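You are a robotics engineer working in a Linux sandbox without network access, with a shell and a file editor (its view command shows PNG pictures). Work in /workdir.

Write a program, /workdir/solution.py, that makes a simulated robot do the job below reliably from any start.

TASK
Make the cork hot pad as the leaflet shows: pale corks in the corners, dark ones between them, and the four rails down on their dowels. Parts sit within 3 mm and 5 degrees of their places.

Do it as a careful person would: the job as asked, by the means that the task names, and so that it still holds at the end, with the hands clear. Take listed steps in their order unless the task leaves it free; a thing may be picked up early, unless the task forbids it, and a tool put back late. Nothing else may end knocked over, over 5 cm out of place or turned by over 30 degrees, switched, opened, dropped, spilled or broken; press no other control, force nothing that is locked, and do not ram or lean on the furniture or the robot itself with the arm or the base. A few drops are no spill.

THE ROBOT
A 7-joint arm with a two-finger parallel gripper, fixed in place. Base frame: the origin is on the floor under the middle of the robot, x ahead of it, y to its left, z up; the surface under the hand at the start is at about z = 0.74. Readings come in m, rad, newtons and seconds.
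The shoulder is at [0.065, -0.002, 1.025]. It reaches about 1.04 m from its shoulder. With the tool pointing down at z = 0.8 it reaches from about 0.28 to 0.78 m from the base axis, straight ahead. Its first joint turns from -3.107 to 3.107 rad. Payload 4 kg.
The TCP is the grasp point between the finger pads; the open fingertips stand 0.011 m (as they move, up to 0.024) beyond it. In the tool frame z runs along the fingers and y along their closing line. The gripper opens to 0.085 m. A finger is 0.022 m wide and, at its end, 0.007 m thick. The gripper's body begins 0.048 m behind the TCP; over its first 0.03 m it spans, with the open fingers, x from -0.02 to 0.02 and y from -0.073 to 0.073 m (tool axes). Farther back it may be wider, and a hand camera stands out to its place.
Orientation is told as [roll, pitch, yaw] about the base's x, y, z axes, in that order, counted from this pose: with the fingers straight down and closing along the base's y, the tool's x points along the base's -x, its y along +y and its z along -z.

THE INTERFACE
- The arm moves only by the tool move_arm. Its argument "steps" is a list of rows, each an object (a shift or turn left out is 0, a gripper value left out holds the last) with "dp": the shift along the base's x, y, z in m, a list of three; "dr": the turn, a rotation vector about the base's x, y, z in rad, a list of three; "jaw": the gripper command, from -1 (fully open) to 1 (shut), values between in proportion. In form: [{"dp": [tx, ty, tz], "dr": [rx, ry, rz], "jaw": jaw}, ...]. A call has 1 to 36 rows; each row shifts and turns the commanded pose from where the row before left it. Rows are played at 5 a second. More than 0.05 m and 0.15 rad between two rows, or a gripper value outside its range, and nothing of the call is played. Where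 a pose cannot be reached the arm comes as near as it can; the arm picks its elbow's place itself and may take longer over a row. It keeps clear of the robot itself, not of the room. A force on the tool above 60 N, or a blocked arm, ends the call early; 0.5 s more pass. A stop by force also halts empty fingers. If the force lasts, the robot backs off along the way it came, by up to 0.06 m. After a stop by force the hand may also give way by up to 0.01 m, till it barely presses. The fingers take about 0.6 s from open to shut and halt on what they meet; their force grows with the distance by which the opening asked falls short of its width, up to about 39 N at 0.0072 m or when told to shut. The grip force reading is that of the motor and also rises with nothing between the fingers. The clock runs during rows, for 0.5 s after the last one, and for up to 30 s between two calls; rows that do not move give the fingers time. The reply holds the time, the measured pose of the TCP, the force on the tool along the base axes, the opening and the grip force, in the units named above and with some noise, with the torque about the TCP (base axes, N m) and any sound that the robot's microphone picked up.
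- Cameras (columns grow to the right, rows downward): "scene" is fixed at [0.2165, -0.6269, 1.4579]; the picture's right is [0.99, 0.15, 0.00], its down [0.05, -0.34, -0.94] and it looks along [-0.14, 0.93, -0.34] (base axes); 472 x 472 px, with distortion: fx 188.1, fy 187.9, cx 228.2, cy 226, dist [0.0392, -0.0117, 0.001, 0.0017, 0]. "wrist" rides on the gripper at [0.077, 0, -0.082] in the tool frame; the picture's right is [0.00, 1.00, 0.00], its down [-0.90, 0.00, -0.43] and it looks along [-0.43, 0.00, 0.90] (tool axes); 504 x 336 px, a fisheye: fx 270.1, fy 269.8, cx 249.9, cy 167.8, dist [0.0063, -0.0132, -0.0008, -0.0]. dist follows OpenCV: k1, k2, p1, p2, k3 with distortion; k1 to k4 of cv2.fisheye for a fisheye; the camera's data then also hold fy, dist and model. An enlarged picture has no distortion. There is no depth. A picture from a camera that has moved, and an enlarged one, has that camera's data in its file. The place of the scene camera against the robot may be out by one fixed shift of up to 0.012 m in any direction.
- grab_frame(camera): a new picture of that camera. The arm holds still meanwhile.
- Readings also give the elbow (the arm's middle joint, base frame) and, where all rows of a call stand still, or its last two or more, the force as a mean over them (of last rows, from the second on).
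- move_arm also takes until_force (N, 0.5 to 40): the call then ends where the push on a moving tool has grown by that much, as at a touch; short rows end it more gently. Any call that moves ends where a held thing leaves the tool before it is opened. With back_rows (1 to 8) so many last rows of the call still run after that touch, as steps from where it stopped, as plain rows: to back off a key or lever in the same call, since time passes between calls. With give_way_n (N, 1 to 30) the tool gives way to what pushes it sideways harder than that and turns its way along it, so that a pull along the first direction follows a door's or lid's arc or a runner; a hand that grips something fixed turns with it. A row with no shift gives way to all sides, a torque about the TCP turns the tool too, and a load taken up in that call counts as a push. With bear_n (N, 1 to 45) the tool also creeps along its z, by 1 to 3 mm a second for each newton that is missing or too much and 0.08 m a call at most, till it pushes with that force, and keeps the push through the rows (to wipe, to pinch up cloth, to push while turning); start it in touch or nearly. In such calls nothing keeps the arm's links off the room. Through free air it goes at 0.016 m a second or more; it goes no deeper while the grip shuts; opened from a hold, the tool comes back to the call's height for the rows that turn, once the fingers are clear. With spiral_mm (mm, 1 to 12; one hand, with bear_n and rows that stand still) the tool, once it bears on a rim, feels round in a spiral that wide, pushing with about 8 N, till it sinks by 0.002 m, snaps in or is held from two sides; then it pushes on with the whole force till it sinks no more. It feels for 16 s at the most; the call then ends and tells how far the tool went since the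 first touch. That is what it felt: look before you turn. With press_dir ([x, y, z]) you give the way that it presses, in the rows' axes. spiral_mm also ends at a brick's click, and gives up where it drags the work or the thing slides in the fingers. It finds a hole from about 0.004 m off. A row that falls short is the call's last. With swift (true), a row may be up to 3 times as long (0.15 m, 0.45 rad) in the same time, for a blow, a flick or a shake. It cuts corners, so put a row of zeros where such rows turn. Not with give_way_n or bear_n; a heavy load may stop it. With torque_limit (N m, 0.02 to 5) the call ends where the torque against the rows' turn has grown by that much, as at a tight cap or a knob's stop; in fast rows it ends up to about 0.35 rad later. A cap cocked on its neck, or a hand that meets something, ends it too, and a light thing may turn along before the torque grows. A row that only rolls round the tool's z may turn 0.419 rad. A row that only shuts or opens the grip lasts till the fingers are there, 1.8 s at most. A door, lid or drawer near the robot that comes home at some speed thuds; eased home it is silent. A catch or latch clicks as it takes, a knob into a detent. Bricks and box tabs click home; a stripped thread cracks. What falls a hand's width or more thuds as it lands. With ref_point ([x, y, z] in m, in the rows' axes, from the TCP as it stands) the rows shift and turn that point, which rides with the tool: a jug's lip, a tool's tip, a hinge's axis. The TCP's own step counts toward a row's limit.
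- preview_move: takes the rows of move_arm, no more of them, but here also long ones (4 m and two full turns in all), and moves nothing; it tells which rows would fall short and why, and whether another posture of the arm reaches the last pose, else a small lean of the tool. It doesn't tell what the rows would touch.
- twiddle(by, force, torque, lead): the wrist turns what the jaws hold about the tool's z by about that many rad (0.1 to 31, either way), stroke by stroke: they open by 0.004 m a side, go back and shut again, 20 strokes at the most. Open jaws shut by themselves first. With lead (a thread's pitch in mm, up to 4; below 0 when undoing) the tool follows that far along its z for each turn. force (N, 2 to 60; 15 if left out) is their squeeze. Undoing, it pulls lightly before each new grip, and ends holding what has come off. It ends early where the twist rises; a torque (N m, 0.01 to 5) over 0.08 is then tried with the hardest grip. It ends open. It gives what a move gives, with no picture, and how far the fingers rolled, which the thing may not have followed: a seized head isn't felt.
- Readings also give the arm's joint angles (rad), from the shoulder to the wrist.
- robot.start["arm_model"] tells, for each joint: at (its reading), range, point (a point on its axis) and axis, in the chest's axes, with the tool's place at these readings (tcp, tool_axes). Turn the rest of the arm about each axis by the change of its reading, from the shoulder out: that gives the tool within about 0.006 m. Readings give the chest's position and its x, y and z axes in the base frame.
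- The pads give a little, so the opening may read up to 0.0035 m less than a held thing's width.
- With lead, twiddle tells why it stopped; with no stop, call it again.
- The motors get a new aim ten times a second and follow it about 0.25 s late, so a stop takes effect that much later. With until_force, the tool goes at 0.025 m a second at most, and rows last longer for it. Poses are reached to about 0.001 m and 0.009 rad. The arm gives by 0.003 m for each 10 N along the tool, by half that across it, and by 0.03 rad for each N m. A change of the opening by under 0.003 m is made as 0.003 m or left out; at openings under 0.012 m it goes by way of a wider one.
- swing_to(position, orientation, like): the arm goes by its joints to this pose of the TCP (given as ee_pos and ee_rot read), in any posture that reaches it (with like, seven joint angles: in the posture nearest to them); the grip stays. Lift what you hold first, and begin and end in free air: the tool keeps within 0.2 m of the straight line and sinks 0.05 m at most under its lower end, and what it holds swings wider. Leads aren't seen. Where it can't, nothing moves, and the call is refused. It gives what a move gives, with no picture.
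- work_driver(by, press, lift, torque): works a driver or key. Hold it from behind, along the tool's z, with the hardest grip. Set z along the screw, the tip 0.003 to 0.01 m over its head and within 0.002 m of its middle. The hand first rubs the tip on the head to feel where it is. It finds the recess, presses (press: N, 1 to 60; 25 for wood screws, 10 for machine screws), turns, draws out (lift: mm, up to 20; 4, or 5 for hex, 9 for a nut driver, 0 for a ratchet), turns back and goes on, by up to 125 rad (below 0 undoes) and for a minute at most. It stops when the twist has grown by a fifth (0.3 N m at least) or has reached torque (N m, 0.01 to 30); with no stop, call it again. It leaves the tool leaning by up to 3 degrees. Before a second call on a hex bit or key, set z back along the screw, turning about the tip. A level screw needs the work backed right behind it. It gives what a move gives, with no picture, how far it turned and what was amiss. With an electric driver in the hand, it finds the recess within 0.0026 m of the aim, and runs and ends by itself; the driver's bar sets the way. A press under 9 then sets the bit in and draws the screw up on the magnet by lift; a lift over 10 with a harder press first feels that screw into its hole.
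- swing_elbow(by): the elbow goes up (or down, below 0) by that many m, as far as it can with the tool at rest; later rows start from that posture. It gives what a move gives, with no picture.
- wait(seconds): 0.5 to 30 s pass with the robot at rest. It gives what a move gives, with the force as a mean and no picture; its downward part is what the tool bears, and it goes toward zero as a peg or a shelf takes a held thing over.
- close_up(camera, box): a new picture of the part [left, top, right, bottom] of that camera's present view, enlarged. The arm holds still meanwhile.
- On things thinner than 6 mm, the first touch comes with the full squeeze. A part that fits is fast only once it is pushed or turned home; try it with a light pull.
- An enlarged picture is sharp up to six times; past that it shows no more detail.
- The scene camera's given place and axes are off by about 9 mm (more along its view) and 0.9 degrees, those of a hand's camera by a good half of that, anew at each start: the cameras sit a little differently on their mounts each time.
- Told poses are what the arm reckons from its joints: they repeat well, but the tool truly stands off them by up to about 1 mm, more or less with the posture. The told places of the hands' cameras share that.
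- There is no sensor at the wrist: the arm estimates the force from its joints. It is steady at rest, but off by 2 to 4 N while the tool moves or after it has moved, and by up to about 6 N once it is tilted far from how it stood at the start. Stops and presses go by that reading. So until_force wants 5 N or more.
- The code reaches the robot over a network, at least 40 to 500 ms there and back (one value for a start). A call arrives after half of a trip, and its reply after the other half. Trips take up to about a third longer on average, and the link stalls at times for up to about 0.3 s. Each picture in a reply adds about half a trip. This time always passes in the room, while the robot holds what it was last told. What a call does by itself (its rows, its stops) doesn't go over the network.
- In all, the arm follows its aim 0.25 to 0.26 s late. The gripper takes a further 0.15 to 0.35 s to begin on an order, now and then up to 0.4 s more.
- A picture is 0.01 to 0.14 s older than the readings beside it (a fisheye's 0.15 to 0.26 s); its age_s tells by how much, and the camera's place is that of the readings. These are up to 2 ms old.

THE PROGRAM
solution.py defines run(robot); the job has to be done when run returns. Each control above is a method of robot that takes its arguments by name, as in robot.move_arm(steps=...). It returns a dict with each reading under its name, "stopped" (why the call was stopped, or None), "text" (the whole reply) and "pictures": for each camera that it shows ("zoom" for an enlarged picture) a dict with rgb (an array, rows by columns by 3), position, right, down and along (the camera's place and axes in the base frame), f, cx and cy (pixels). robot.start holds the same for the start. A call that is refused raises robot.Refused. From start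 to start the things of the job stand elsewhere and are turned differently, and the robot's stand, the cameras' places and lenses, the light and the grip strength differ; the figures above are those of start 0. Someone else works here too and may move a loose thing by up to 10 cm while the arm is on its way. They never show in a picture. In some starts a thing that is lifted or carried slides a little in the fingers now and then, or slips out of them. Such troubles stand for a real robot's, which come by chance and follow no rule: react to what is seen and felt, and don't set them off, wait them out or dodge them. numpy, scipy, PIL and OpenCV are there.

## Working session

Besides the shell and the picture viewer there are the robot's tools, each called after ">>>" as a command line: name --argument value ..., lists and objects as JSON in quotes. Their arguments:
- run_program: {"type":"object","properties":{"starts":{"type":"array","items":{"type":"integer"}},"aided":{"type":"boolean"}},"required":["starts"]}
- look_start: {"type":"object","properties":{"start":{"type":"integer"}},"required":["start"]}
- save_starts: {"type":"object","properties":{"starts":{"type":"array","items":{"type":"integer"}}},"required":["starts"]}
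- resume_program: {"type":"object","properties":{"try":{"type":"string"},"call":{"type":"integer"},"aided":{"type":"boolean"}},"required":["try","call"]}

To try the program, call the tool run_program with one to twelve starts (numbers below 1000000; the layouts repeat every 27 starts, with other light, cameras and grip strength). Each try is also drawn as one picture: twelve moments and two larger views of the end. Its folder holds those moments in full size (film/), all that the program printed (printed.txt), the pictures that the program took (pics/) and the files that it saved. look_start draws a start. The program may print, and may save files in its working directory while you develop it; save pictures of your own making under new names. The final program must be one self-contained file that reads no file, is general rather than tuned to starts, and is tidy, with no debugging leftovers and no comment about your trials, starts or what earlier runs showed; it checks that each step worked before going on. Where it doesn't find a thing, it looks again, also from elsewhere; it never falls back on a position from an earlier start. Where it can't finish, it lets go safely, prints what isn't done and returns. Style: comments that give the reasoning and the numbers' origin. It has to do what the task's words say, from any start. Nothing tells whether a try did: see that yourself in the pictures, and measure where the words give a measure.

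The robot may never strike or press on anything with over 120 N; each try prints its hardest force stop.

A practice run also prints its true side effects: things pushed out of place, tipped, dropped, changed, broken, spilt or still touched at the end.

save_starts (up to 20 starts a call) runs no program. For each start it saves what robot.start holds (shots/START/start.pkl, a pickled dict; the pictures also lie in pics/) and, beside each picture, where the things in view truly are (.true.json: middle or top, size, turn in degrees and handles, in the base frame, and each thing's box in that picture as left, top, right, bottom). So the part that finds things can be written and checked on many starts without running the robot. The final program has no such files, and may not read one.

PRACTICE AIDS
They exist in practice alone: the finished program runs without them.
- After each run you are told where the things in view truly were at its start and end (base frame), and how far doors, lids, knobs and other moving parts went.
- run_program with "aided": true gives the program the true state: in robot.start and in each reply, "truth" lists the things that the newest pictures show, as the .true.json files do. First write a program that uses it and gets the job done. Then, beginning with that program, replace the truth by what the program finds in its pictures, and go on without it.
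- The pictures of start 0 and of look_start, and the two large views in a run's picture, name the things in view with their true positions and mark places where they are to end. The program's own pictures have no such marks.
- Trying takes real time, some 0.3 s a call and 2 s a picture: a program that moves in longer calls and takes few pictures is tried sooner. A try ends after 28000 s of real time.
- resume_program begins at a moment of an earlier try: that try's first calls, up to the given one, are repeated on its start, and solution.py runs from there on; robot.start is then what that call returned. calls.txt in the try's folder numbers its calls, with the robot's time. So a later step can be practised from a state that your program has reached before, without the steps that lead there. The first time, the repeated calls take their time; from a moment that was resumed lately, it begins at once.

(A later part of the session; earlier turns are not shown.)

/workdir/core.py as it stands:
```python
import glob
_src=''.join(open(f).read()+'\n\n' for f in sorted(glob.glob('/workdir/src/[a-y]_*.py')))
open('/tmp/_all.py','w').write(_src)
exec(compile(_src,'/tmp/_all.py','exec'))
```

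```bash
cd /workdir && cat src/c_view.py src/d_fit.py
```

```text
# -------------------------------------------------------------------------------------- shapes

def box_corners(half_x, half_y, low, high):
    return np.array([[x, y, z] for x in (-half_x, half_x) for y in (-half_y, half_y) for z in (low, high)])


def circle(radius, centre=(0.0, 0.0, 0.0), count=20):
    """Corners of a level circle, anticlockwise from above."""
    return np.array([heading(a) for a in np.arange(count) * 2 * np.pi / count]) * radius + centre


def box_distance(points, half):
    """Distance from a box about the origin, in as many dimensions as half has; below 0 inside."""
    excess = np.abs(points) - half
    return np.linalg.norm(np.maximum(excess, 0), axis=-1) + np.minimum(excess.max(-1), 0)


@dataclass(frozen=True, eq=False)
class Shape:
    """A convex body about its middle, long along x."""
    half: np.ndarray
    corners: np.ndarray
    is_round: bool = False

    @staticmethod
    def block(length, width, height):
        half = np.array([length, width, height]) / 2
        return Shape(half, box_corners(half[0], half[1], -half[2], half[2]))

    def distance(self, points):
        if self.is_round:
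            return box_distance(np.stack([points[..., 0], np.hypot(points[..., 1], points[..., 2])], -1),
                                self.half[:2])
        return box_distance(points, self.half)


CORK = Shape(np.array([CORK_LEN / 2, CORK_R, CORK_R]),
             np.vstack([circle(CORK_R - inset, (0, 0, end * (CORK_LEN / 2 - CORK_BEVEL + inset)), 24)
                        for end in (-1, 1) for inset in (0, CORK_BEVEL)])[:, ::-1], is_round=True)
RAIL = Shape.block(RAIL_LEN, RAIL_W, RAIL_H)
PLATE = Shape.block(2 * PLATE_HALF, 2 * PLATE_HALF, PLATE_TOP)


def pocket(cell_x, cell_y, side):
    """Shade and pose of a seated cork. Pale corks lie along x, dark ones along y."""
    middle = np.array([cell_x * CELL, cell_y * CELL, PLATE_TOP + CORK_R])
    if cell_x and cell_y:
        return "pale", Pose.flat(middle + [0, side * CELL / 4, 0], 0.0)
    return "dark", Pose.flat(middle + [side * CELL / 4, 0, 0], np.pi / 2)


# In the leaflet's order: the left corners, the right ones, then left, front, back and right.
POCKETS = [pocket(x, y, side) for x, y in ((-1, 1), (-1, -1), (1, 1), (1, -1), (-1, 0), (0, -1), (0, 1), (1, 0))
           for side in (1, -1)]
# Likewise the rails: front, back, left, right.
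RAIL_SEATS = [Pose.flat(np.zeros(3), quarter * np.pi / 2) @ Pose.flat([*RAIL_SEAT, PLATE_TOP + RAIL_H / 2], 0.0)
              for quarter in (0, 2, 3, 1)]


def finger_sections(opening):
    """Four corners for each cross-section of the two fingers, from the tip back, in tool axes.
    The sizes are traced from the fingers' outline in the wrist picture."""
    inner, tip = opening / 2, tip_depth(opening)
    # Behind the tip; inner and outer face, from the pad; half width.
    sections = [(0.0, 0.0, 0.007, 0.011), (0.008, 0.0, 0.008, 0.011), (0.009, 0.0, 0.016, 0.011),
                (0.038, 0.0, 0.020, 0.011), (0.044, -0.002, 0.028, 0.02), (0.072, -0.002, 0.036, 0.02)]
    return np.array([[[(x, side * (inner + y), tip - back) for x in (-half, half) for y in (near, far)]
                      for back, near, far, half in sections] for side in (-1, 1)])


# -------------------------------------------------------------------------------------- camera

class View:
    """A wrist picture with its geometry. mount corrects the camera's told place and axes."""

    def __init__(self, picture, mount, opening):
        rgb = np.asarray(picture["rgb"])
        axes = np.array([picture["right"], picture["down"], picture["along"]], float).T
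        u, _, vt = np.linalg.svd(axes)
        self.told = Pose(np.array(picture["position"], float), u @ vt)
        self.camera = self.told.nudged(mount)
        # The camera's place is told more finely than the tool's, so the tool is taken from it.
        self.tool = self.told @ Pose(CAMERA_AT, CAMERA_AXES).inverse()
        self.focal = np.array([picture["f"], picture.get("fy", picture["f"])], float)
        self.centre = np.array([picture["cx"], picture["cy"]], float)
        self.fisheye = np.array(picture["dist"], float) if picture.get("model") == "fisheye" else None
        self.image = cv2.GaussianBlur(rgb.astype(np.float32), (0, 0), 0.7)
        self.clear = np.pad(np.ones(np.array(rgb.shape[:2]) - 4, np.uint8), 2)
        for finger in finger_sections(opening):
            for piece in zip(finger, finger[1:]):
                self.cover(self.clear, self.tool.at(np.vstack(piece)), 0.001)
        # The table is the bluest large surface, and every part is warmer. Red less blue, weighted
        # to give 0 on the table, shows the parts but not their shadows.
        colours = self.image[(self.clear > 0) & (self.image.sum(2) > 120)]
        ratio = colours[:, 0] / (colours[:, 2] + 1) if len(colours) else np.ones(1)
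        self.warm = np.array([1.0, 0.0, -np.median(ratio[ratio <= 1.15 * np.percentile(ratio, 6)])])

    def project(self, points, camera=None):
        """Pixels of points (of any leading shape)."""
        v = (camera or self.camera).local(points)
        if self.fisheye is None:
            return v[..., :2] / np.maximum(v[..., 2:], 1e-3) * self.focal + self.centre
        radius = np.maximum(np.hypot(v[..., 0], v[..., 1]), 1e-9)
        angle = np.minimum(np.arctan2(radius, v[..., 2]), 1.5)
        angle = angle * np.polyval(np.r_[self.fisheye[::-1], 1.0], angle ** 2)
        return v[..., :2] * (angle / radius)[..., None] * self.focal + self.centre

    def colours(self, pixels):
        return self._sample(self.image, pixels, cv2.INTER_LINEAR)

    def is_warm(self, colours):
        """A rail under a sheen is the least warm part, with a fifth more red than the table."""
        return colours @ self.warm > 0.13 * colours[..., 0] + 2

    def shows(self, pixels, clear=None):
        """Which pixels lie in the picture with nothing in front of them."""
        return self._sample(self.clear if clear is None else clear, pixels, cv2.INTER_NEAREST) > 0

    @staticmethod
    def _sample(image, pixels, method):
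        grid = pixels.reshape(len(pixels), -1, 2).astype(np.float32)
        return cv2.remap(image, grid, None, method).reshape(pixels.shape[:-1] + image.shape[2:])

    def rim(self, corners):
        """Which corners of a convex body make its outline, anticlockwise as seen."""
        v = self.camera.local(corners)
        flat = v[:, :2] / np.maximum(v[:, 2:], 1e-3)
        return cv2.convexHull((1000 * flat).astype(np.float32), clockwise=True, returnPoints=False).ravel()

    def cover(self, mask, corners, margin):
        """Blanks a convex body, and a margin round it, in a mask of this picture's size."""
        outline = np.round(self.project(along_loop(corners[self.rim(corners)], 0.01, True)[0]))
        outline = [outline.clip(-3000, 3000).astype(np.int32)]
        width = 2 * margin * self.focal[0] / np.linalg.norm(corners.mean(0) - self.camera.p)
        cv2.fillPoly(mask, outline, 0)
        cv2.polylines(mask, outline, True, 0, int(width) + 1)

    def without(self, bodies, margin=0.001):
        """The mask of what is clear, less these (shape, pose) pairs."""
        mask = self.clear.copy()
        for shape, pose in bodies:
            self.cover(mask, pose.at(shape.corners), margin)
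        return mask


def along_loop(corners, spacing, with_corners=False):
    """Evenly spaced points round a closed polygon, and its direction at each."""
    sides = np.roll(corners, -1, 0) - corners
    starts = np.r_[0, np.cumsum(np.linalg.norm(sides, axis=1))]
    marks = np.arange(spacing / 2, starts[-1], spacing)
    if with_corners:
        marks = np.union1d(marks, starts[:-1])
    side = np.searchsorted(starts, marks, "right") - 1
    directions = unit(sides[side])
    return corners[side] + directions * (marks - starts[side])[:, None], directions
# ------------------------------------------------------------------------------ fitting by edges

LIGHT = np.full(3, 1 / 3)            # colour weights that rise with brightness
RED, BLUE = np.eye(3)[[0, 2]]
LEVEL = [0, 1, 5]                    # what a thing lying flat may change: x, y and its yaw


def edge_loop(corners, spacing, weights):
    """Rows of point, direction and colour weights; the weighted colour is higher inside the loop."""
    points, directions = along_loop(corners, spacing)
    return np.hstack([points, directions, np.tile(weights, (len(points), 1))])


def outline(view, pose, corners, spacing, weights):
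    return edge_loop(corners[view.rim(pose.at(corners))], spacing, weights)


def tile_edges():
    def square(half):
        return circle(half * np.sqrt(2), (0, 0, TILE_TOP), 4) @ about_z(np.pi / 4)

    # Blue print is dark in the red channel, yellow print in the blue one.
    loops = [edge_loop(circle(BLUE_DOT_R, at, 40), 0.002, -RED) for at in circle(DOT_OFFSET, (0, 0, TILE_TOP), 4)]
    return np.vstack(loops + [edge_loop(circle(YELLOW_DOT_R, (0, 0, TILE_TOP), 40), 0.002, -BLUE),
                              edge_loop(square(TILE_BORDER[0]), 0.004, RED)])


TILE_EDGES = tile_edges()
HOLE_EDGES = np.vstack([edge_loop(circle(HOLE_R, (end * HOLE_OFFSET, 0, RAIL_H / 2), 40), 0.001, -LIGHT)
                        for end in (-1, 1)])
PLATE_CORNERS = PLATE.corners + UP * PLATE_TOP / 2


def plate_edges(view, pose):
    return outline(view, pose, PLATE_CORNERS, 0.004, view.warm)


def base_edges(view, pose):
    return np.vstack([plate_edges(view, pose), TILE_EDGES])


def cork_edges(view, pose):
    return outline(view, pose, CORK.corners, 0.002, view.warm)


def rail_edges(view, pose):
    return np.vstack([outline(view, pose, RAIL.corners, 0.003, view.warm * [0.7, 1, 1]), HOLE_EDGES])


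class Trace:
    """Where a model's edges really lie in a picture, searched within reach across each edge."""

    MIN_STEP = 2.0           # grey levels a pixel; the grain of the smoothed picture is below 1

    def __init__(self, view, pose, edges, reach, clear=None):
        here = view.project(pose.at(edges[:, :3]))
        ahead = unit(view.project(pose.at(edges[:, :3] + 1e-4 * edges[:, 3:6])) - here)
        outward = ahead[:, ::-1] * [-1, 1]
        scale = view.focal[0] / np.linalg.norm(pose.at(edges[:, :3]) - view.camera.p, axis=1)
        span = np.maximum(reach * scale, 1.5)
        offsets = np.linspace(-1, 1, 25) * span[:, None]
        line = here[:, None] + offsets[..., None] * outward[:, None]
        before, after = view.colours(line - 0.75 * outward[:, None]), view.colours(line + 0.75 * outward[:, None])
        drop = ((before - after) * edges[:, None, 6:]).sum(-1) / 1.5
        visible = view.shows(line, clear)
        drop[~visible] = 0
        rows, best = np.arange(len(edges)), drop.argmax(1).clip(1, 23)
        left, peak, right = (drop[rows, best + k] for k in (-1, 0, 1))
        found = (visible[:, 12] & visible[rows, best - 1] & visible[rows, best + 1]
                 & (peak > self.MIN_STEP) & (peak >= np.maximum(left, right)))
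        shift = offsets[rows, best] + span / 24 * (right - left) / np.maximum(2 * peak - left - right, 1e-6)
        self.view, self.visible, self.total = view, visible[:, 12].sum(), len(edges)
        self.points = edges[found, :3]
        self.pixels = (here + shift[:, None] * outward)[found]
        self.normals = (outward / scale[:, None])[found]

    def misses(self, pose, camera=None):
        """How far each found edge point lies from the model's, in metres."""
        return ((self.view.project(pose.at(self.points), camera) - self.pixels) * self.normals).sum(1)

    def support(self, pose, within):
        """The share of the visible edge points that were found where the model has them."""
        return (np.abs(self.misses(pose)) < within).sum() / max(self.visible, 1)

    def firmness(self, pose, within, size):
        """How many edge points, in effect, hold the pose against its least resisted level move."""
        misses = self.misses(pose)
        steps = 1e-4 * np.eye(6)[LEVEL] / [[1], [1], [size]]
        slopes = np.array([self.misses(pose.nudged(step)) - misses for step in steps])[:, np.abs(misses) < within]
        return np.linalg.eigvalsh(slopes @ slopes.T)[0] / 1e-8


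def fit(view, pose, edges_of, reaches, free=LEVEL, clear=None):
    """Draws a pose onto its edges, searching ever closer. Gives the pose and its last trace."""
    def stepped(values):
        step = np.zeros(6)
        step[free] = values
        return pose.nudged(step)

    for reach in reaches:
        trace = Trace(view, pose, edges_of(view, pose), reach, clear)
        # The weak pull toward no change only settles what the picture leaves open.
        pose = stepped(least_squares(
            lambda x: np.r_[trace.misses(stepped(x)), x * np.where(np.array(free) < 3, 0.1, 0.003)] / reach,
            np.zeros(len(free)), loss="cauchy", f_scale=0.2, x_scale=0.001, max_nfev=15).x)
    return pose, trace


# ------------------------------------------------------------------------ searching by template

class Chart:
    """A picture redrawn from above on a level plane, as a mask of what is warmer than the table."""

    def __init__(self, view, height, step, clear=None, slant=1.3):
        self.step = step
        radius = slant * (view.camera.p[2] - height)
        ticks = np.arange(-radius, radius, step)
        grid = np.stack(np.meshgrid(ticks, ticks, [0.0]), -1)[:, :, 0]
        self.points = grid + [*view.camera.p[:2], height]
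        pixels = view.project(self.points)
        self.known = (view.shows(pixels, clear) & (np.linalg.norm(grid, axis=-1) < radius)).astype(np.float32)
        self.warm = self.known * view.is_warm(view.colours(pixels))

    def candidates(self, shape, angles, least, count):
        """Poses at which the shape is warm within and has table round it, the best first."""
        band = 0.009
        size = int((np.hypot(*shape.half[:2]) + band) / self.step) + 1
        ticks = np.arange(-size, size + 1) * self.step
        grid = np.stack(np.meshgrid(ticks, ticks, [0.0]), -1)[:, :, 0]
        best, best_angle = np.zeros_like(self.warm), np.zeros_like(self.warm)
        for angle in angles:
            distance = box_distance((grid @ about_z(angle))[..., :2], shape.half[:2])
            # Seen aslant a body looks larger, so the band counts more the farther out it is.
            score = (self._mean(distance < 0, 0.0) - self._mean(distance.clip(0) * (distance < band), 1.0))
            best_angle[score > best] = angle
            best = np.maximum(best, score)
        window = np.ones([2 * int(min(shape.half[1], 0.03) / self.step) + 1] * 2, np.uint8)
        peaks = np.argwhere((best > least) & (best >= cv2.dilate(best, window)))
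        peaks = sorted(map(tuple, peaks), key=lambda at: -best[at])
        return [Pose.flat(self.points[at], best_angle[at]) for at in peaks[:count]]

    def _mean(self, weights, unseen):
        kernel = (weights / weights.sum()).astype(np.float32)
        warm, known = (cv2.filter2D(layer, -1, kernel, borderType=cv2.BORDER_CONSTANT)
                       for layer in (self.warm, self.known))
        return np.where(known > 0.5, warm / np.maximum(known, 0.5), unseen)


# ----------------------------------------------------------------------------- finding the base

def search_base(view, table, clear=None):
    """The base anywhere in a picture, to a few millimetres; or None."""
    chart = Chart(view, table + PLATE_TOP / 2, 0.003, clear, slant=1.6)
    for guess in chart.candidates(PLATE, np.radians(np.arange(0, 90, 3)), 0.4, 3):
        # Its height is left free, to take up the error in the camera's place.
        pose, trace = fit(view, guess.raised(-PLATE_TOP / 2), plate_edges, (0.015, 0.01, 0.006, 0.003),
                          LEVEL + [2], clear)
        if trace.support(pose, 0.002) > 0.65 and trace.visible > 0.5 * trace.total and abs(pose.p[2] - table) < 0.03:
            return pose
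    return None


def calibrate(views, base):
    """The camera's mount and the base, with the table's height, that agree with all views.
    Also gives the least support that any view lends them."""
    mount = np.zeros(6)
    poses = [fit(view, base, plate_edges, (0.02, 0.012, 0.006, 0.003), LEVEL + [2])[0] for view in views]
    for reach in (0.003, 0.003, 0.0015, 0.001, 0.001):
        traces = [Trace(view, pose, base_edges(view, pose), reach) for view, pose in zip(views, poses)]

        def misses(x):
            pose = base.nudged(np.r_[x[6:9], 0, 0, x[9]])
            return np.concatenate([t.misses(pose, t.view.told.nudged(x[:6])) for t in traces] + [0.02 * x[:6]]) / reach

        x = least_squares(misses, np.r_[mount, np.zeros(4)], loss="soft_l1", f_scale=0.2, x_scale=0.001).x
        mount, base = x[:6], base.nudged(np.r_[x[6:9], 0, 0, x[9]])
        poses = [base] * len(views)
        for view in views:
            view.camera = view.told.nudged(mount)
    return mount, base, min(trace.support(base, 0.0007) for trace in traces)


def divider_contrast(views, base):
    """How much brighter than their sides the pockets' dividing walls look, were this the base."""
    run = np.linspace(-0.015, 0.015, 11)[:, None]
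    contrast = []
    for shade, seat in POCKETS[::2]:
        line = base.at(seat.at(run * [1, 0, 0] + [0, 0, WALL_TOP - seat.p[2]]))
        cell = base.at(np.round(seat.p / CELL) * CELL * [1, 1, 0] + UP * WALL_TOP)
        line, across = line - line.mean(0) + cell, (base @ seat).R[:, 1] * WALL
        for view in views:
            left, top, right = (view.colours(view.project(line + k * across)) @ LIGHT for k in (-1, 0, 1))
            contrast.append(np.mean((2 * top - left - right) / (top + 1)))
    return np.mean(contrast)
```

```bash
cd /workdir && cat src/e_parts.py src/f_bench.py
```

```text
# ------------------------------------------------------------------------------ finding the parts

@dataclass(eq=False)
class Part:
    kind: str                # "pale", "dark" or "rail"
    pose: Pose
    failures: int = 0

    @property
    def shape(self):
        return RAIL if self.kind == "rail" else CORK

    @property
    def body(self):
        return self.shape, self.pose

    def spine(self):
        """Points along its middle line."""
        return self.pose.at(np.linspace(-0.8, 0.8, 17)[:, None] * [self.shape.half[0], 0, 0])

    def overlaps(self, other):
        return (self.shape.distance(self.pose.local(other.spine())) < 0.002).mean() > 0.2


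def facing_colour(view, pose):
    """Median colour along the side of a cork that faces the camera."""
    middle = unit(pose.local(view.camera.p) * [0, 1, 1]) * CORK_R
    points = np.linspace(-0.012, 0.012, 9)[:, None] * [1, 0, 0] + middle
    return np.median(view.colours(view.project(pose.at(points))), 0)


def shade_of(view, pose):
    """Green over red is about 0.6 on a dark cork and 0.8 on a pale one, once the colour cast is
    taken out (the table's red over blue is 0.9 in neutral light). Greyer things are no corks."""
    red, green, _ = facing_colour(view, pose)
    ratio = green / (red + 1e-6) * np.sqrt(-view.warm[2] / 0.9)
    return "dark" if ratio < 0.68 else "pale" if ratio < 0.9 else None


def spot_parts(view, table, hidden):
    """The corks and rails that lie on the table in this picture, outside the hidden bodies."""
    parts = []
    for shape, edges_of, step, least in ((RAIL, rail_edges, 4, 0.5), (CORK, cork_edges, 12, 0.4)):
        clear = view.without(hidden + [part.body for part in parts], 0.002)
        chart = Chart(view, table + shape.half[2], 0.002, clear, slant=1.1)
        for guess in chart.candidates(shape, np.radians(np.arange(0, 180, step)), least, 24):
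            pose, trace = fit(view, guess, edges_of, (0.006, 0.004, 0.0025), clear=clear)
            part = Part("rail" if shape is RAIL else shade_of(view, pose), pose)
            # A rail's long sides fit anywhere along it, so one of its holes has to be there too.
            fits = trace.support(pose, 0.0013) > 0.7 and trace.visible > 0.75 * trace.total
            if shape is RAIL:
                fits = fits and Trace(view, pose, HOLE_EDGES, 0.002, clear).support(pose, 0.001) > 0.4
            if fits and part.kind and not any(other.overlaps(part) for other in parts):
                parts.append(part)
    return parts


def table_borders(views, base):
    """Where the bare table is seen to end, to the left, right, back and front of the base.
    Each border is a pose on the table whose x axis points back onto it; None if out of sight."""
    borders = {}
    for name, quarter, lines in (("right", 0, (-0.18, 0.1)), ("back", 1, (-0.1, 0.1)),
                                 ("left", 2, (-0.1, 0.18)), ("front", 3, (-0.25, 0.25))):
        frame = base @ Pose.flat(np.zeros(3), quarter * np.pi / 2)
        out, across = np.arange(0.1, 0.75, 0.003), np.arange(*lines, 0.003)
        grid = frame.at(np.stack(np.meshgrid(out, across, [0.0]), -1)[:, :, 0])
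        known = bare = np.zeros(grid.shape[:2], bool)
        for view in views:
            pixels = view.project(grid)
            colours, shown = view.colours(pixels), view.shows(pixels)
            known, bare = known | shown, bare | (shown & ~view.is_warm(colours) & (colours[..., 2] > 50))
        bare = cv2.morphologyEx(bare.astype(np.uint8), cv2.MORPH_OPEN, np.ones((5, 5))) > 0
        last = len(out) - 1 - bare[:, ::-1].argmax(1)
        ends = bare.any(1) & ((known & (out > out[last][:, None])).sum(1) > 35)
        borders[name] = None
        if ends.mean() > 0.5:
            slope, offset = siegelslopes(out[last][ends], across[ends])
            borders[name] = frame @ Pose.flat([offset, 0, 0], np.pi - np.arctan(slope))
    return borders
# ----------------------------------------------------------------------------------- the bench

def hand_points(opening):
    """Points on the fingers, close enough together to meet a dowel, and on the hand's bulk."""
    t = np.linspace(0, 1, 7)[:, None, None]
    fingers = []
    for sections in finger_sections(opening):
        levels = np.vstack([sections[:3], sections[2] + t[1:] * (sections[3] - sections[2])])
        for left, right in ((levels[:, 0], levels[:, 2]), (levels[:, 1], levels[:, 3])):
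            fingers.append((left + t * (right - left)).reshape(-1, 3))
        fingers.append(sections[4:].reshape(-1, 3))
    camera = box_corners(0.022, 0.025, -0.024, 0.024) + CAMERA_AT
    wrist = [circle(0.05, (0, 0, z), 12) for z in (-0.06, -0.31)]
    wrist_camera = box_corners(0.02, 0.047, -0.19, -0.155) + [0.06, 0, 0]
    return np.vstack(fingers + wrist + [camera, wrist_camera])


# The base as blocks: the plate, the walled field, the tile and the eight dowels.
BASE_BLOCKS = [(Shape.block(2 * half, 2 * half, top), Pose.flat([x, y, top / 2], 0.0)) for half, top, (x, y, _) in
               [(PLATE_HALF, PLATE_TOP, (0, 0, 0)), (1.5 * CELL + WALL / 2, WALL_TOP, (0, 0, 0)),
                (TILE_HALF, TILE_TOP, (0, 0, 0))]
               + [(DOWEL_R, DOWEL_TOP, seat.at([end * HOLE_OFFSET, 0, 0])) for seat in RAIL_SEATS for end in (-1, 1)]]


class Bench:
    """What is known of the table: the base, what is seated in it, the loose parts and the room."""

    def __init__(self, robot, arm):
        self.robot, self.arm = robot, arm
        self.mount = np.zeros(6)
        self.base = None
        self.seated = []         # parts, posed in the base's frame
        self.loose = []
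        self.held = None         # a part, posed in the tool's frame
        self.fences = []         # planes that the hand must not cross, as (point, normal)
        self.borders = []

    @property
    def table(self):
        return TABLE_GUESS if self.base is None else self.base.p[2]

    def look(self):
        return View(self.robot.grab_frame(camera="wrist")["pictures"]["wrist"], self.mount, self.arm.opening)

    def in_hand(self, view):
        return [] if self.held is None else [(self.held.shape, view.tool @ self.held.pose)]

    # ---- room to move

    def assembly(self):
        return [(shape, self.base @ pose) for shape, pose in BASE_BLOCKS + [part.body for part in self.seated]]

    def gap(self, points, but=None):
        """The least distance from points to anything that stands on the table, but one part."""
        bodies = self.assembly() + [part.body for part in self.loose if part is not but]
        middle = points[points[:, 2].argmin()]
        return min([shape.distance(pose.local(points)).min() for shape, pose in bodies
                    if np.linalg.norm(pose.p - middle) < shape.half[0] + 0.15], default=1.0)

    def room(self, points):
        """The least distance from points to the leaflet and to walls."""
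        return min([((points - point) @ normal).min() for point, normal in self.fences], default=1.0)

    def travel(self, goal, opening=None):
        """Takes the tool to a pose through the free air above the parts; gently, if it holds one.
        Where turning on the way would bring the hand too near the leaflet or a wall, it turns
        nearer to the open table in front of the base."""
        arm, start = self.arm, self.arm.aim
        points, step = hand_points(max(opening or 0, arm.opening)), 0.04
        if self.held:
            points, step = np.vstack([points, self.held.pose.at(self.held.shape.corners)]), 0.025
        needed = min(0.012, self.room(start.at(points)) - 0.001, self.room(goal.at(points)) - 0.001)
        routes = [[goal]]
        if self.fences:
            hub = self.base.at([0, -0.14, max(start.p[2], goal.p[2]) - self.table])
            for share in (0.25, 0.5, 1.0):
                for end in (start, goal):
                    via = end.p + share * (hub - end.p)
                    routes.append([Pose(via, start.R), Pose(via, goal.R), goal])
        for route in routes:
            poses = [pose for a, b in zip([start] + route, route) for pose in arm.between(a, b)]
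            if all(self.room(pose.at(points)) >= needed for pose in poses):
                break
        arrived = arm.move(*route, opening=opening, step=step, rest=2)
        if arrived:
            arm.raise_elbow()
            arm.settle()
        return arrived

    def view_from(self, target, yaw, pitch, distance, across=0.0, down=-0.12):
        """A picture in which target lies at this distance and bearing from the camera."""
        rotation = about_z(yaw) @ turn([0, pitch, 0]) @ DOWN
        sight = rotation @ CAMERA_AXES @ unit(np.array([across, down, 1.0]))
        pose = Pose(target - distance * sight - rotation @ CAMERA_AT, rotation)
        pose = self.arm.leaned_into_reach(pose, target)
        if pose is None or not self.arm.can_take(pose) or self.room(pose.at(hand_points(MAX_OPENING))) < 0.01:
            return None
        return self.look() if self.travel(pose, None if self.held else MAX_OPENING) else None

    # ---- the base

    def find_base(self):
        """Looks for the base from high up, turning the hand where it is until it comes in sight,
        and takes it for the base only if its pockets are seen from nearer by."""
        arm = self.arm
        perch = np.r_[arm.aim.p[:2], self.table + 0.27]
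        azimuth = arm.azimuth(perch)
        for turned in (None, -1.6, -2.6, -0.6, -3.6, -4.6):
            if turned is not None:
                arm.swing(tool_pose(perch, azimuth + turned))
            hint = search_base(self.look(), self.table)
            if hint is None or np.linalg.norm((hint.p - arm.shoulder)[:2]) > 0.9:
                continue
            bearing = arm.azimuth(hint.p)
            near = tool_pose(np.r_[hint.p[:2] - 0.1 * heading(bearing)[:2], perch[2]], bearing - np.pi / 2)
            arm.swing(arm.leaned_into_reach(near, hint.p))
            arm.move(opening=MAX_OPENING, rest=3)
            view = self.look()
            base = search_base(view, self.table)
            if base is not None:
                turns = [base @ Pose.flat(np.zeros(3), quarter * np.pi / 2) for quarter in range(4)]
                turns = [pose for pose in turns if pose.R[:, 1] @ heading(bearing) > 0]
                base = max(turns, key=lambda pose: divider_contrast([view], pose))
                if divider_contrast([view], base) > 0.1:
                    return Pose(np.r_[base.p[:2], self.table], base.R)
        raise Trouble("the base was not found")

    def calibrate(self):
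        """Finds the base, the table's height and the camera's mount. Three yaws show where the
        camera sits round the tool's axis, pitches and distances show heights, and shifts across
        the picture its roll. If the views disagree, the base was moved meanwhile."""
        stations = ((1, 0, 0.16, 0.4), (1, 0, 0.16, -0.4), (0, 0.3, 0.28, 0), (0, 0, 0.17, 0.35), (0, -0.3, 0.2, -0.2),
                    (2, 0, 0.16, 0.35), (2, 0.3, 0.16, -0.3), (2, -0.3, 0.28, 0))
        for _ in range(3):
            base = self.find_base()
            views = [self.view_from(base.p + UP * TILE_TOP, base.yaw - quarters * np.pi / 2, pitch, distance, across)
                     for quarters, pitch, distance, across in stations]
            views = [view for view in views if view is not None]
            if len(views) >= 5:
                mount, base, support = calibrate(views, base)
                if support > 0.7:
                    self.mount, self.base = mount, base
                    return views
        raise Trouble("the camera could not be calibrated on the base")

    def track_base(self, view):
        """Brings the base up to date from a picture. True if it is confirmed, False if it is not
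        where it was, None if too little of it is in view to tell."""
        rails = [(RAIL, self.base @ part.pose) for part in self.seated if part.kind == "rail"]
        pose, trace = fit(view, self.base, base_edges, (0.004, 0.002, 0.001),
                          clear=view.without(rails + self.in_hand(view)))
        DEBUG("track", None, (trace.visible, round(trace.support(pose, 0.0008), 2), round(trace.firmness(pose, 0.0008, PLATE_HALF), 1)), (mm(self.base.local(pose.p)), round(np.degrees(pose.yaw - self.base.yaw), 2)))
        if trace.visible > 50 and trace.support(pose, 0.0008) < 0.5:
            return False
        if trace.firmness(pose, 0.0008, PLATE_HALF) < 3:
            return None
        self.base = pose
        return True

    def refind_base(self):
        """Looks for a base that has been moved. It keeps its height, and its sides their names."""
        for quarters, pitch in ((1, 0.2), (0, 0.3), (2, 0.3)):
            view = self.view_from(self.base.p, self.base.yaw - quarters * np.pi / 2, pitch, 0.33)
            found = view and search_base(view, self.table, view.without(self.in_hand(view)))
            if found:
                yaw = self.base.yaw + wrap(found.yaw - self.base.yaw, np.pi / 2)
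                self.base = Pose.flat([*found.p[:2], self.table], yaw)
                if self.track_base(view):
                    return
        raise Trouble("the base was moved and not found again")

    # ---- the loose parts

    def note_parts(self, view):
        """Takes in the parts that a picture shows, and forgets those where it shows bare table."""
        hidden = self.assembly()
        seen = spot_parts(view, self.table, hidden)
        for part in list(self.loose):
            pixels = view.project(part.spine())
            again = [new for new in seen if new.overlaps(part) or part.overlaps(new)]
            if again and again[0].kind == part.kind:
                part.pose = again[0].pose
                seen.remove(again[0])
            elif again or (view.shows(pixels) & ~view.is_warm(view.colours(pixels))).mean() > 0.3:
                self.loose.remove(part)
        self.loose += seen

    def survey(self, reach=0.1, views=()):
        """Looks over the table on both sides of the base, along a line reach in front of it.
        The last view is pitched, so that the hand stays well short of what may stand to the left."""
        views = list(views)
        for x, pitch in ((0.46, 0.15), (0.26, 0.0), (0.08, 0.0), (-0.08, 0.0), (-0.15, 0.2)):
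            target = self.base.at([x - 0.3 * np.tan(0.33 + pitch), -reach, 0])
            view = self.view_from(target, self.base.yaw - np.pi, -pitch, 0.3 / np.cos(0.33 + pitch))
            if view is not None:
                views.append(view)
                self.note_parts(view)
        if not self.borders:
            for name, border in table_borders(views, self.base).items():
                if border is not None:
                    self.borders.append(border)
                    slope = LEAFLET_SLOPE if name == "back" else 0.0
                    if name != "front":
                        self.fences.append((border.p, border.at([np.cos(slope), 0, np.sin(slope)]) - border.p))
```

```bash
cd /workdir && cat src/g_plan.py src/h_job.py dbg.py lv.py show.py
```

```text
# -------------------------------------------------------------------------------------- planning

TRAVEL = 0.06                # fingertips over the table: a held part then clears the seated corks by 15 mm
SQUEEZE = 0.009              # asked of the fingers beyond a part's width; 7.2 mm give the full force
REVERSED = Pose.flat(np.zeros(3), np.pi)


@dataclass(frozen=True)
class Grip:
    """A way to hold a part from above."""
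    width: float
    cover: float             # how far the fingertips reach down past its top
    yaw: float               # the tool's, against the part's
    lean: float              # the most that the tool may lean about its closing line


# The pockets leave no room beside a cork, so it is held by its ends, just short of its axis. A
# rail is held by its top third, since the fingers have to stop above the seated corks. The other
# two grips only serve to move a part to where it can be taken so.
BY_ENDS = Grip(CORK_LEN, 0.0095, np.pi / 2, 0.6)
BY_TOP = Grip(RAIL_W, 0.0055, 0.0, 0.0)
BY_FLANKS = Grip(2 * CORK_R, 0.015, 0.0, 0.5)
BY_SIDES = Grip(RAIL_W, 0.009, 0.0, 0.5)


@dataclass(frozen=True)
class Reach:
    """A pose of the tool at a part, and how wide the fingers stand there when they do not hold."""
    tool: Pose
    opening: float
    grip: Grip
    lean: float
    cost: float


def hover_over(bench, tool, width):
    tip = tool.at([0, 0, tip_depth(width)])
    return tool.raised(max(bench.table + TRAVEL - tip[2], 0.01))


def leaned_to_suit(bench, tool, about, axis, limit, opening):
    """The tool leaned toward the robot, about a line, until the arm reaches it and the pose above
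    it with room for the hand. Gives the pose and its lean, or None."""
    arm, points = bench.arm, hand_points(opening)
    axis = axis * np.copysign(1.0, axis @ np.cross(heading(arm.azimuth(about)), UP))
    for lean in np.arange(0, limit + 1e-6, 0.01):
        pose = tool.swung(axis * lean, about)
        if arm.can_take(pose) and arm.can_take(hover_over(bench, pose, opening)) and bench.room(pose.at(points)) > 0.008:
            return pose, lean
    return None


def turn_needed(arm, pose):
    return abs(arm.winding(pose)[0] - arm.winding(arm.aim)[0])


def plan_pick(bench, part, grip, pose=None):
    """The best way to bring the open fingers round a part (were it at pose), or None."""
    pose = pose or part.pose
    depth = tip_depth(grip.width) - grip.cover + part.shape.half[2]
    options = []
    for flip in (0, np.pi):
        for along in (0.0, -0.035, 0.035) if grip is BY_SIDES else (0.0,):
            middle = pose.at([along, 0, 0])
            tool = tool_pose(middle + UP * depth, pose.yaw + grip.yaw + flip)
            found = leaned_to_suit(bench, tool, middle, tool.R[:, 1], grip.lean, grip.width + 0.01)
            if found is None:
                continue
            tool, lean = found
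            # Wide fingers forgive more; narrower ones fit between close neighbours.
            for play in (0.01, 0.007, 0.0045):
                points = np.vstack([tool.at(hand_points(grip.width + extra)) for extra in (0, play)])
                gap = bench.gap(points, but=part)
                if gap > 0.0015 and points[:, 2].min() > bench.table + 0.0015:
                    cost = lean + 0.04 * turn_needed(bench.arm, tool) + 20 * abs(along) - 40 * (play + min(gap, 0.004))
                    options.append(Reach(tool, grip.width + play, grip, lean, cost))
    return min(options, key=lambda reach: reach.cost, default=None)


def plan_seating(bench, seat, in_hand, grip):
    """Where the tool lets go of a part over its seat: as low as the fingers can go. in_hand is
    the part's pose in the tool. Out of plumb reach, the part is leaned about its underside."""
    target, options = bench.base @ seat, []
    opening = grip.width + 0.005
    for flip in (target, target @ REVERSED):
        tool = flip @ in_hand.inverse()
        tangent = np.cross(heading(bench.arm.azimuth(target.p)), UP)
        # A cork leans about its own axis at no cost; a rail has to keep both its holes level.
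        axis = target.R[:, 0] if abs(target.R[:, 0] @ tangent) > 0.7 else target.R[:, 1]
        about = target.p - UP * (RAIL_H / 2 if grip is BY_TOP else 0.0)
        found = leaned_to_suit(bench, tool, about, axis, 0.3, opening)
        if found is None:
            continue
        tool, lean = found
        points = np.vstack([tool.at(hand_points(width)) for width in (grip.width, opening)])
        for rise in np.arange(0.0005, 0.03, 0.0005):
            if bench.gap(points + UP * rise) > 0.0007:
                cost = 3 * lean + 0.04 * turn_needed(bench.arm, tool) + 20 * rise
                options.append(Reach(tool.raised(rise), opening, grip, lean, cost))
                break
    return min(options, key=lambda reach: reach.cost, default=None)


def plan_shift(bench, part, reach, next_grip):
    """The shortest shift that takes a part, held so, to bare table where next_grip can take it."""
    ticks = np.arange(-0.4, 0.401, 0.015)
    shifts = sorted((np.array([x, y, 0]) for x in ticks for y in ticks), key=np.linalg.norm)
    fingers = reach.tool.at(hand_points(reach.opening))
    for shift in shifts:
        spine, tool = part.spine() + shift, reach.tool.shifted(shift)
        if (np.linalg.norm((part.pose.p + shift - bench.arm.shoulder)[:2]) < 0.67
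                and all(border.local(spine)[:, 0].min() > 0.05 for border in bench.borders)
                and bench.gap(spine, but=part) > 0.038 and bench.gap(fingers + shift, but=part) > 0.005
                and bench.arm.can_take(tool) and bench.room(fingers + shift) > 0.01
                and plan_pick(bench, part, next_grip, part.pose.shifted(shift))):
            return shift
    return None
# --------------------------------------------------------------------------------------- the job

TOUCH = 8.0                  # newtons that end a move down; the force reading is off by up to 4


class Job:
    def __init__(self, robot):
        self.arm = Arm(robot)
        self.bench = Bench(robot, self.arm)

    # ---- taking and letting go

    def holds(self, grip):
        """The pads give by up to 3.5 mm; empty fingers close by the whole squeeze."""
        return -0.0055 < self.arm.opening - grip.width < 0.003

    def rise(self, opening=None):
        self.arm.move(hover_over(self.bench, self.arm.aim, self.arm.opening), opening=opening, step=0.015, rest=0)

    def let_go(self, opening):
        self.arm.set_fingers(opening)
        self.bench.held = None
        self.rise()

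    def take(self, part, grip):
        """Looks at a part from just above, then lifts it. Gives how it was reached, or None."""
        arm, bench = self.arm, self.bench
        reach = plan_pick(bench, part, grip)
        for _ in range(3):
            if reach is None or not bench.travel(hover_over(bench, reach.tool, grip.width), reach.opening):
                return None
            view = bench.look()
            if bench.track_base(view) is False:
                bench.refind_base()
                return None
            bench.note_parts(view)
            reach = plan_pick(bench, part, grip) if part in bench.loose else None
            if reach and np.linalg.norm((reach.tool.p - arm.aim.p)[:2]) < 0.012 and turn_needed(arm, reach.tool) < 0.2:
                break
        else:
            return None
        arm.move(hover_over(bench, reach.tool, grip.width).raised(-0.015), opening=reach.opening, rest=2)
        if arm.move(reach.tool, step=0.005, until_force=TOUCH):
            arm.set_fingers(grip.width - SQUEEZE)
            DEBUG("gripped", self, part, reach)
            if self.holds(grip):
                self.rise()
                if self.holds(grip):
                    bench.loose.remove(part)
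                    # A cork is the same however it is rolled, so it counts as upright in the hand.
                    roll = yaw_and_lean(reach.tool)[1] * (grip is BY_ENDS)
                    bench.held = Part(part.kind, reach.tool.inverse() @ part.pose.swung(roll, part.pose.p))
                    return reach
            arm.set_fingers(reach.opening)
        DEBUG("take failed", self, part, reach)
        self.rise()
        return None

    def shift(self, part):
        """Moves a part that cannot be taken as it lies to where it can. True if it was moved."""
        grip, next_grip = (BY_SIDES, BY_TOP) if part.kind == "rail" else (BY_FLANKS, BY_ENDS)
        reach = self.take(part, grip)
        if reach is None:
            return False
        shift = plan_shift(self.bench, part, reach, next_grip)
        down = reach.tool if shift is None else reach.tool.shifted(shift)
        if self.bench.travel(hover_over(self.bench, down, grip.width)):
            self.arm.move(down.raised(0.0003), step=0.005, until_force=TOUCH)
            self.bench.loose.append(Part(part.kind, part.pose.shifted(down.p - reach.tool.p), part.failures))
        self.let_go(reach.opening)
        DEBUG("shifted", self, part, reach)
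        return shift is not None

    def fetch(self, kind, target):
        """Gets a part of this kind into the hand. Gives its pose in the tool."""
        bench = self.bench
        grip = BY_TOP if kind == "rail" else BY_ENDS
        for _ in range(12):
            parts = [part for part in bench.loose if part.kind == kind]
            if not parts:
                bench.survey()
                continue
            plans = [(part, plan_pick(bench, part, grip)) for part in parts]
            plans = [(reach.cost + np.linalg.norm(part.pose.p - target) + part.failures, part)
                     for part, reach in plans if reach]
            if plans:
                part = min(plans, key=lambda plan: plan[0])[1]
                if self.take(part, grip):
                    return bench.held.pose
                part.failures += 1
            else:
                part = min(parts, key=lambda part: part.failures)
                if not self.shift(part):
                    part.failures += 1
        raise Trouble(f"no {kind} part could be taken")

    # ---- seating

    def bring_over(self, seat, in_hand, grip):
        """Carries the held part over its seat and looks at the base from there."""
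        bench, shape = self.bench, RAIL if grip is BY_TOP else CORK
        for _ in range(3):
            reach = plan_seating(bench, seat, in_hand, grip)
            if reach is None:
                raise Trouble("a seat is out of reach")
            hover = hover_over(bench, reach.tool, grip.width)
            if not bench.travel(hover) or not self.holds(grip):
                DEBUG("lost", self, None, None)
                bench.held = None
                return None
            view = bench.look()
            ok = bench.track_base(view)
            DEBUG("hover", self, view, (ok, seat, in_hand))
            if ok:
                return view
            bench.refind_base()
            if ok is None:
                bench.travel(hover)
                return bench.look()
        raise Trouble("base not confirmed")

    def seat_cork(self, shade, seat):
        arm, bench = self.arm, self.bench
        in_hand = self.fetch(shade, bench.base.at(seat.p))
        if self.bring_over(seat, in_hand, BY_ENDS) is None:
            return False
        reach = plan_seating(bench, seat, in_hand, BY_ENDS)
        arm.move(reach.tool.raised(0.02), rest=0)
        arm.move(reach.tool, step=0.005, until_force=TOUCH)
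        DEBUG("down", self, seat, reach)
        self.let_go(reach.opening)
        bench.seated.append(Part(shade, seat))
        arm.move(rest=2)
        DEBUG("after", self, bench.look(), seat)
        return True

    def seat_rail(self, seat):
        arm, bench = self.arm, self.bench
        in_hand = self.fetch("rail", bench.base.at(seat.p))
        view = self.bring_over(seat, in_hand, BY_TOP)
        if view is None:
            return False
        pose, trace = fit(view, view.tool @ in_hand, rail_edges, (0.003, 0.002, 0.001), [0, 1, 2, 4, 5])
        DEBUG("rail in hand", self, view, (in_hand, view.tool.inverse() @ pose, trace.support(pose, 0.0005)))
        reach = plan_seating(bench, seat, in_hand, BY_TOP)
        arm.move(reach.tool.raised(0.012), rest=1)
        DEBUG("rail low", self, bench.look(), seat)
        arm.move(reach.tool, step=0.003, until_force=TOUCH)
        DEBUG("down", self, seat, reach)
        self.let_go(reach.opening)
        arm.move(rest=2)
        DEBUG("after", self, bench.look(), seat)
        top = reach.tool.shifted((bench.base @ seat).p + UP * RAIL_H / 2 - reach.tool.at([0, 0, tip_depth(0)]))
        arm.set_fingers(0.0)
        arm.move(top.raised(0.02), rest=0)
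        arm.move(top.raised(-0.005), step=0.003, until_force=12)
        DEBUG("pressed", self, seat, top)
        self.rise()
        arm.move(rest=2)
        DEBUG("after", self, bench.look(), seat)
        bench.seated.append(Part("rail", seat))
        return True

    def do(self):
        views = self.bench.calibrate()
        self.bench.survey(views=views)
        DEBUG("surveyed", self, None, None)
        for shade, seat in POCKETS:
            for _ in range(3):
                if self.seat_cork(shade, seat):
                    break
        for seat in RAIL_SEATS:
            for _ in range(3):
                if self.seat_rail(seat):
                    break
        DEBUG("end", self, self.bench.view_from(self.bench.base.p, self.bench.base.yaw - np.pi / 2, 0.2, 0.25), None)


def run(robot):
    Job(robot).do()


# ---- development hooks
import pickle, traceback
LOG = []; LINES = []; LAST = {}
class Spy:
    def __init__(s, r): s._r = r; s.start = r.start; s.Refused = r.Refused
    def __getattr__(s, n):
        f = getattr(s._r, n)
        def g(**k):
            out = f(**k); LAST['n'] = LAST.get('n', 0) + 1; LAST['t'] = out.get('time_s') or LAST.get('t'); LAST['opening'] = out.get('opening', LAST.get('opening'))
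            if out.get('pictures'): LAST['pic'] = list(out['pictures'].values())[0]; LOG.append(dict(tag='pic', n=LAST['n'], pic=LAST['pic'], opening=LAST.get('opening'), truth=out.get('truth')))
            if out.get('stopped'): say('stop', n, str(out['stopped'])[:110])
            if 'hud' in out.get('text', ''): say('sound', out['text'][-200:])
            return out
        return g
def say(*a): LINES.append(f"{LAST.get('n')} t{LAST.get('t')} " + ' '.join(str(x) for x in a))
def mm(v): return np.round(np.asarray(v) * 1e3, 1).tolist()
def DEBUG(tag, job=None, a=None, b=None):
    if job is None: return say(tag, a, b)
    A, B = job.arm, job.bench
    e = dict(tag=tag, n=LAST.get('n'), mount=B.mount, base=(B.base.p, B.base.R), opening=A.opening, seated=[(p.kind, p.pose.p, p.pose.R) for p in B.seated], loose=[(p.kind, p.pose.p, p.pose.R) for p in B.loose])
    if isinstance(a, View): e['pic'] = LAST['pic']
    if tag in ('gripped', 'take failed', 'shifted'):
        say(tag, a.kind, mm(B.base.local(a.pose.p)), 'w', mm(b.grip.width), 'lean', round(b.lean, 2), 'play', mm(b.opening - b.grip.width), 'open', mm(A.opening), 'F', A.force, 'err', mm(A.pose.p - b.tool.p))
    elif tag == 'down': say(tag, mm(a.p), 'tip', mm(A.pose.at([0, 0, tip_depth(A.opening)])[2] - B.table), 'lean', round(b.lean, 2), 'err', mm(A.pose.p - b.tool.p), 'F', A.force, 'open', mm(A.opening))
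    elif tag == 'pressed': say(tag, 'tip', mm(A.pose.at([0, 0, tip_depth(0)])[2] - B.table), 'F', A.force)
    elif tag == 'hover': say(tag, b[0], mm(B.base.p), round(np.degrees(B.base.yaw), 2)); e['seat'] = (b[1].p, b[1].R); e['in_hand'] = (b[2].p, b[2].R)
    elif tag == 'rail in hand': d = b[0].inverse() @ b[1]; say(tag, mm(d.p), np.degrees(turn_vector(d.R)).round(2), round(b[2], 2))
    elif tag == 'surveyed': say(tag, mm(B.mount), mm(B.base.p), sorted(p.kind[0] for p in B.loose), [mm(B.base.local(q.p)[:2]) for q in B.borders])
    elif tag in ('after', 'rail low', 'end'): e['seat'] = b and (b.p, b.R)
    else: say(tag, a, b)
    LOG.append(e)
_run = run
def run(robot):
    try: _run(Spy(robot))
    except Exception: say(traceback.format_exc()); print(LINES[-1][-300:])
    finally:
        pickle.dump(LOG, open('log.pkl', 'wb')); open('log.txt', 'w').write('\n'.join(LINES) + '\n')
import builtins
builtins.DEBUG=lambda *a: None
builtins.mm=lambda v: np.round(np.asarray(v)*1e3,1).tolist()
from core import *
import pickle,time
np.set_printoptions(precision=2,suppress=True,linewidth=200)
class Log:
    def __init__(s,run):
        s.L=pickle.load(open(glob.glob(f'runs/{run}*')[0]+'/log.pkl','rb'))
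        s.first=[e for e in s.L if 'mount' in e][0]; s.mount=s.first['mount']; s.base=Pose(*s.first['base'])
        s.pics={e['n']:e for e in s.L if e['tag']=='pic'}
    def state(s,n):
        es=[e for e in s.L if 'mount' in e and e['n']<=n]; return es[-1] if es else s.first
    def bench(s,n):
        e=s.state(n); b=Bench(None,None); b.mount=s.mount; b.base=Pose(*e['base'])
        b.seated=[Part(k,Pose(p,R)) for k,p,R in e['seated']]; b.loose=[Part(k,Pose(p,R)) for k,p,R in e['loose']]; return b
    def view(s,n):
        V=View(s.pics[n]['pic'],s.mount,s.pics[n]['opening'] or s.state(n)['opening']); V.raw=s.pics[n]['pic']['rgb']; return V
def draw(V,sc,items,clear=None,gamma=.75):
    im=cv2.resize((255*(V.raw[...,::-1]/255.)**gamma).astype(np.uint8),None,fx=sc,fy=sc,interpolation=cv2.INTER_CUBIC)
    if clear is not None: m=cv2.resize(clear,None,fx=sc,fy=sc,interpolation=0)==0; im[m]=im[m]*.75+[40,0,0]
    for U,c in items:
        for u in (U.reshape(-1,2)+.5)*sc-.5:
            if abs(u).max()<3000: cv2.circle(im,(int(u[0]*16),int(u[1]*16)),16,c,-1,cv2.LINE_AA,4)
    return im
def tile(ims,cols,name='v/m.png'):
    while len(ims)%cols: ims.append(ims[0]*0)
    cv2.imwrite(name,np.vstack([np.hstack(ims[i:i+cols]) for i in range(0,len(ims),cols)]))
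import sys,pickle,cv2,numpy as np
# show.py run tag cols scale [slice]
run,tags,cols,sc=sys.argv[1],sys.argv[2].split(','),int(sys.argv[3]),float(sys.argv[4])
import glob; run=glob.glob(f'runs/{run}*')[0]
L=[e for e in pickle.load(open(run+'/log.pkl','rb')) if 'pic' in e and (e['tag'] in tags or (e['tag']=='pic' and str(e['n']) in tags))]
if len(sys.argv)>5: L=eval('L['+sys.argv[5]+']')
crop=eval(sys.argv[6]) if len(sys.argv)>6 else None
ims=[]
for e in L:
    i=e['pic']['rgb'][...,::-1]
    if crop: i=i[crop[1]:crop[3],crop[0]:crop[2]]
    i=cv2.resize(i,None,fx=sc,fy=sc,interpolation=cv2.INTER_CUBIC if sc>1 else cv2.INTER_AREA); ims.append(cv2.putText(i.copy(),f"{e['n']} {e['tag']}",(3,12),0,.45,(0,255,0)))
H=max(i.shape[0] for i in ims);W=max(i.shape[1] for i in ims); ims=[cv2.copyMakeBorder(i,0,H-i.shape[0],0,W-i.shape[1],0) for i in ims]
while len(ims)%cols: ims.append(ims[0]*0)
cv2.imwrite('v/m.png',np.vstack([np.hstack(ims[i:i+cols]) for i in range(0,len(ims),cols)]))
```

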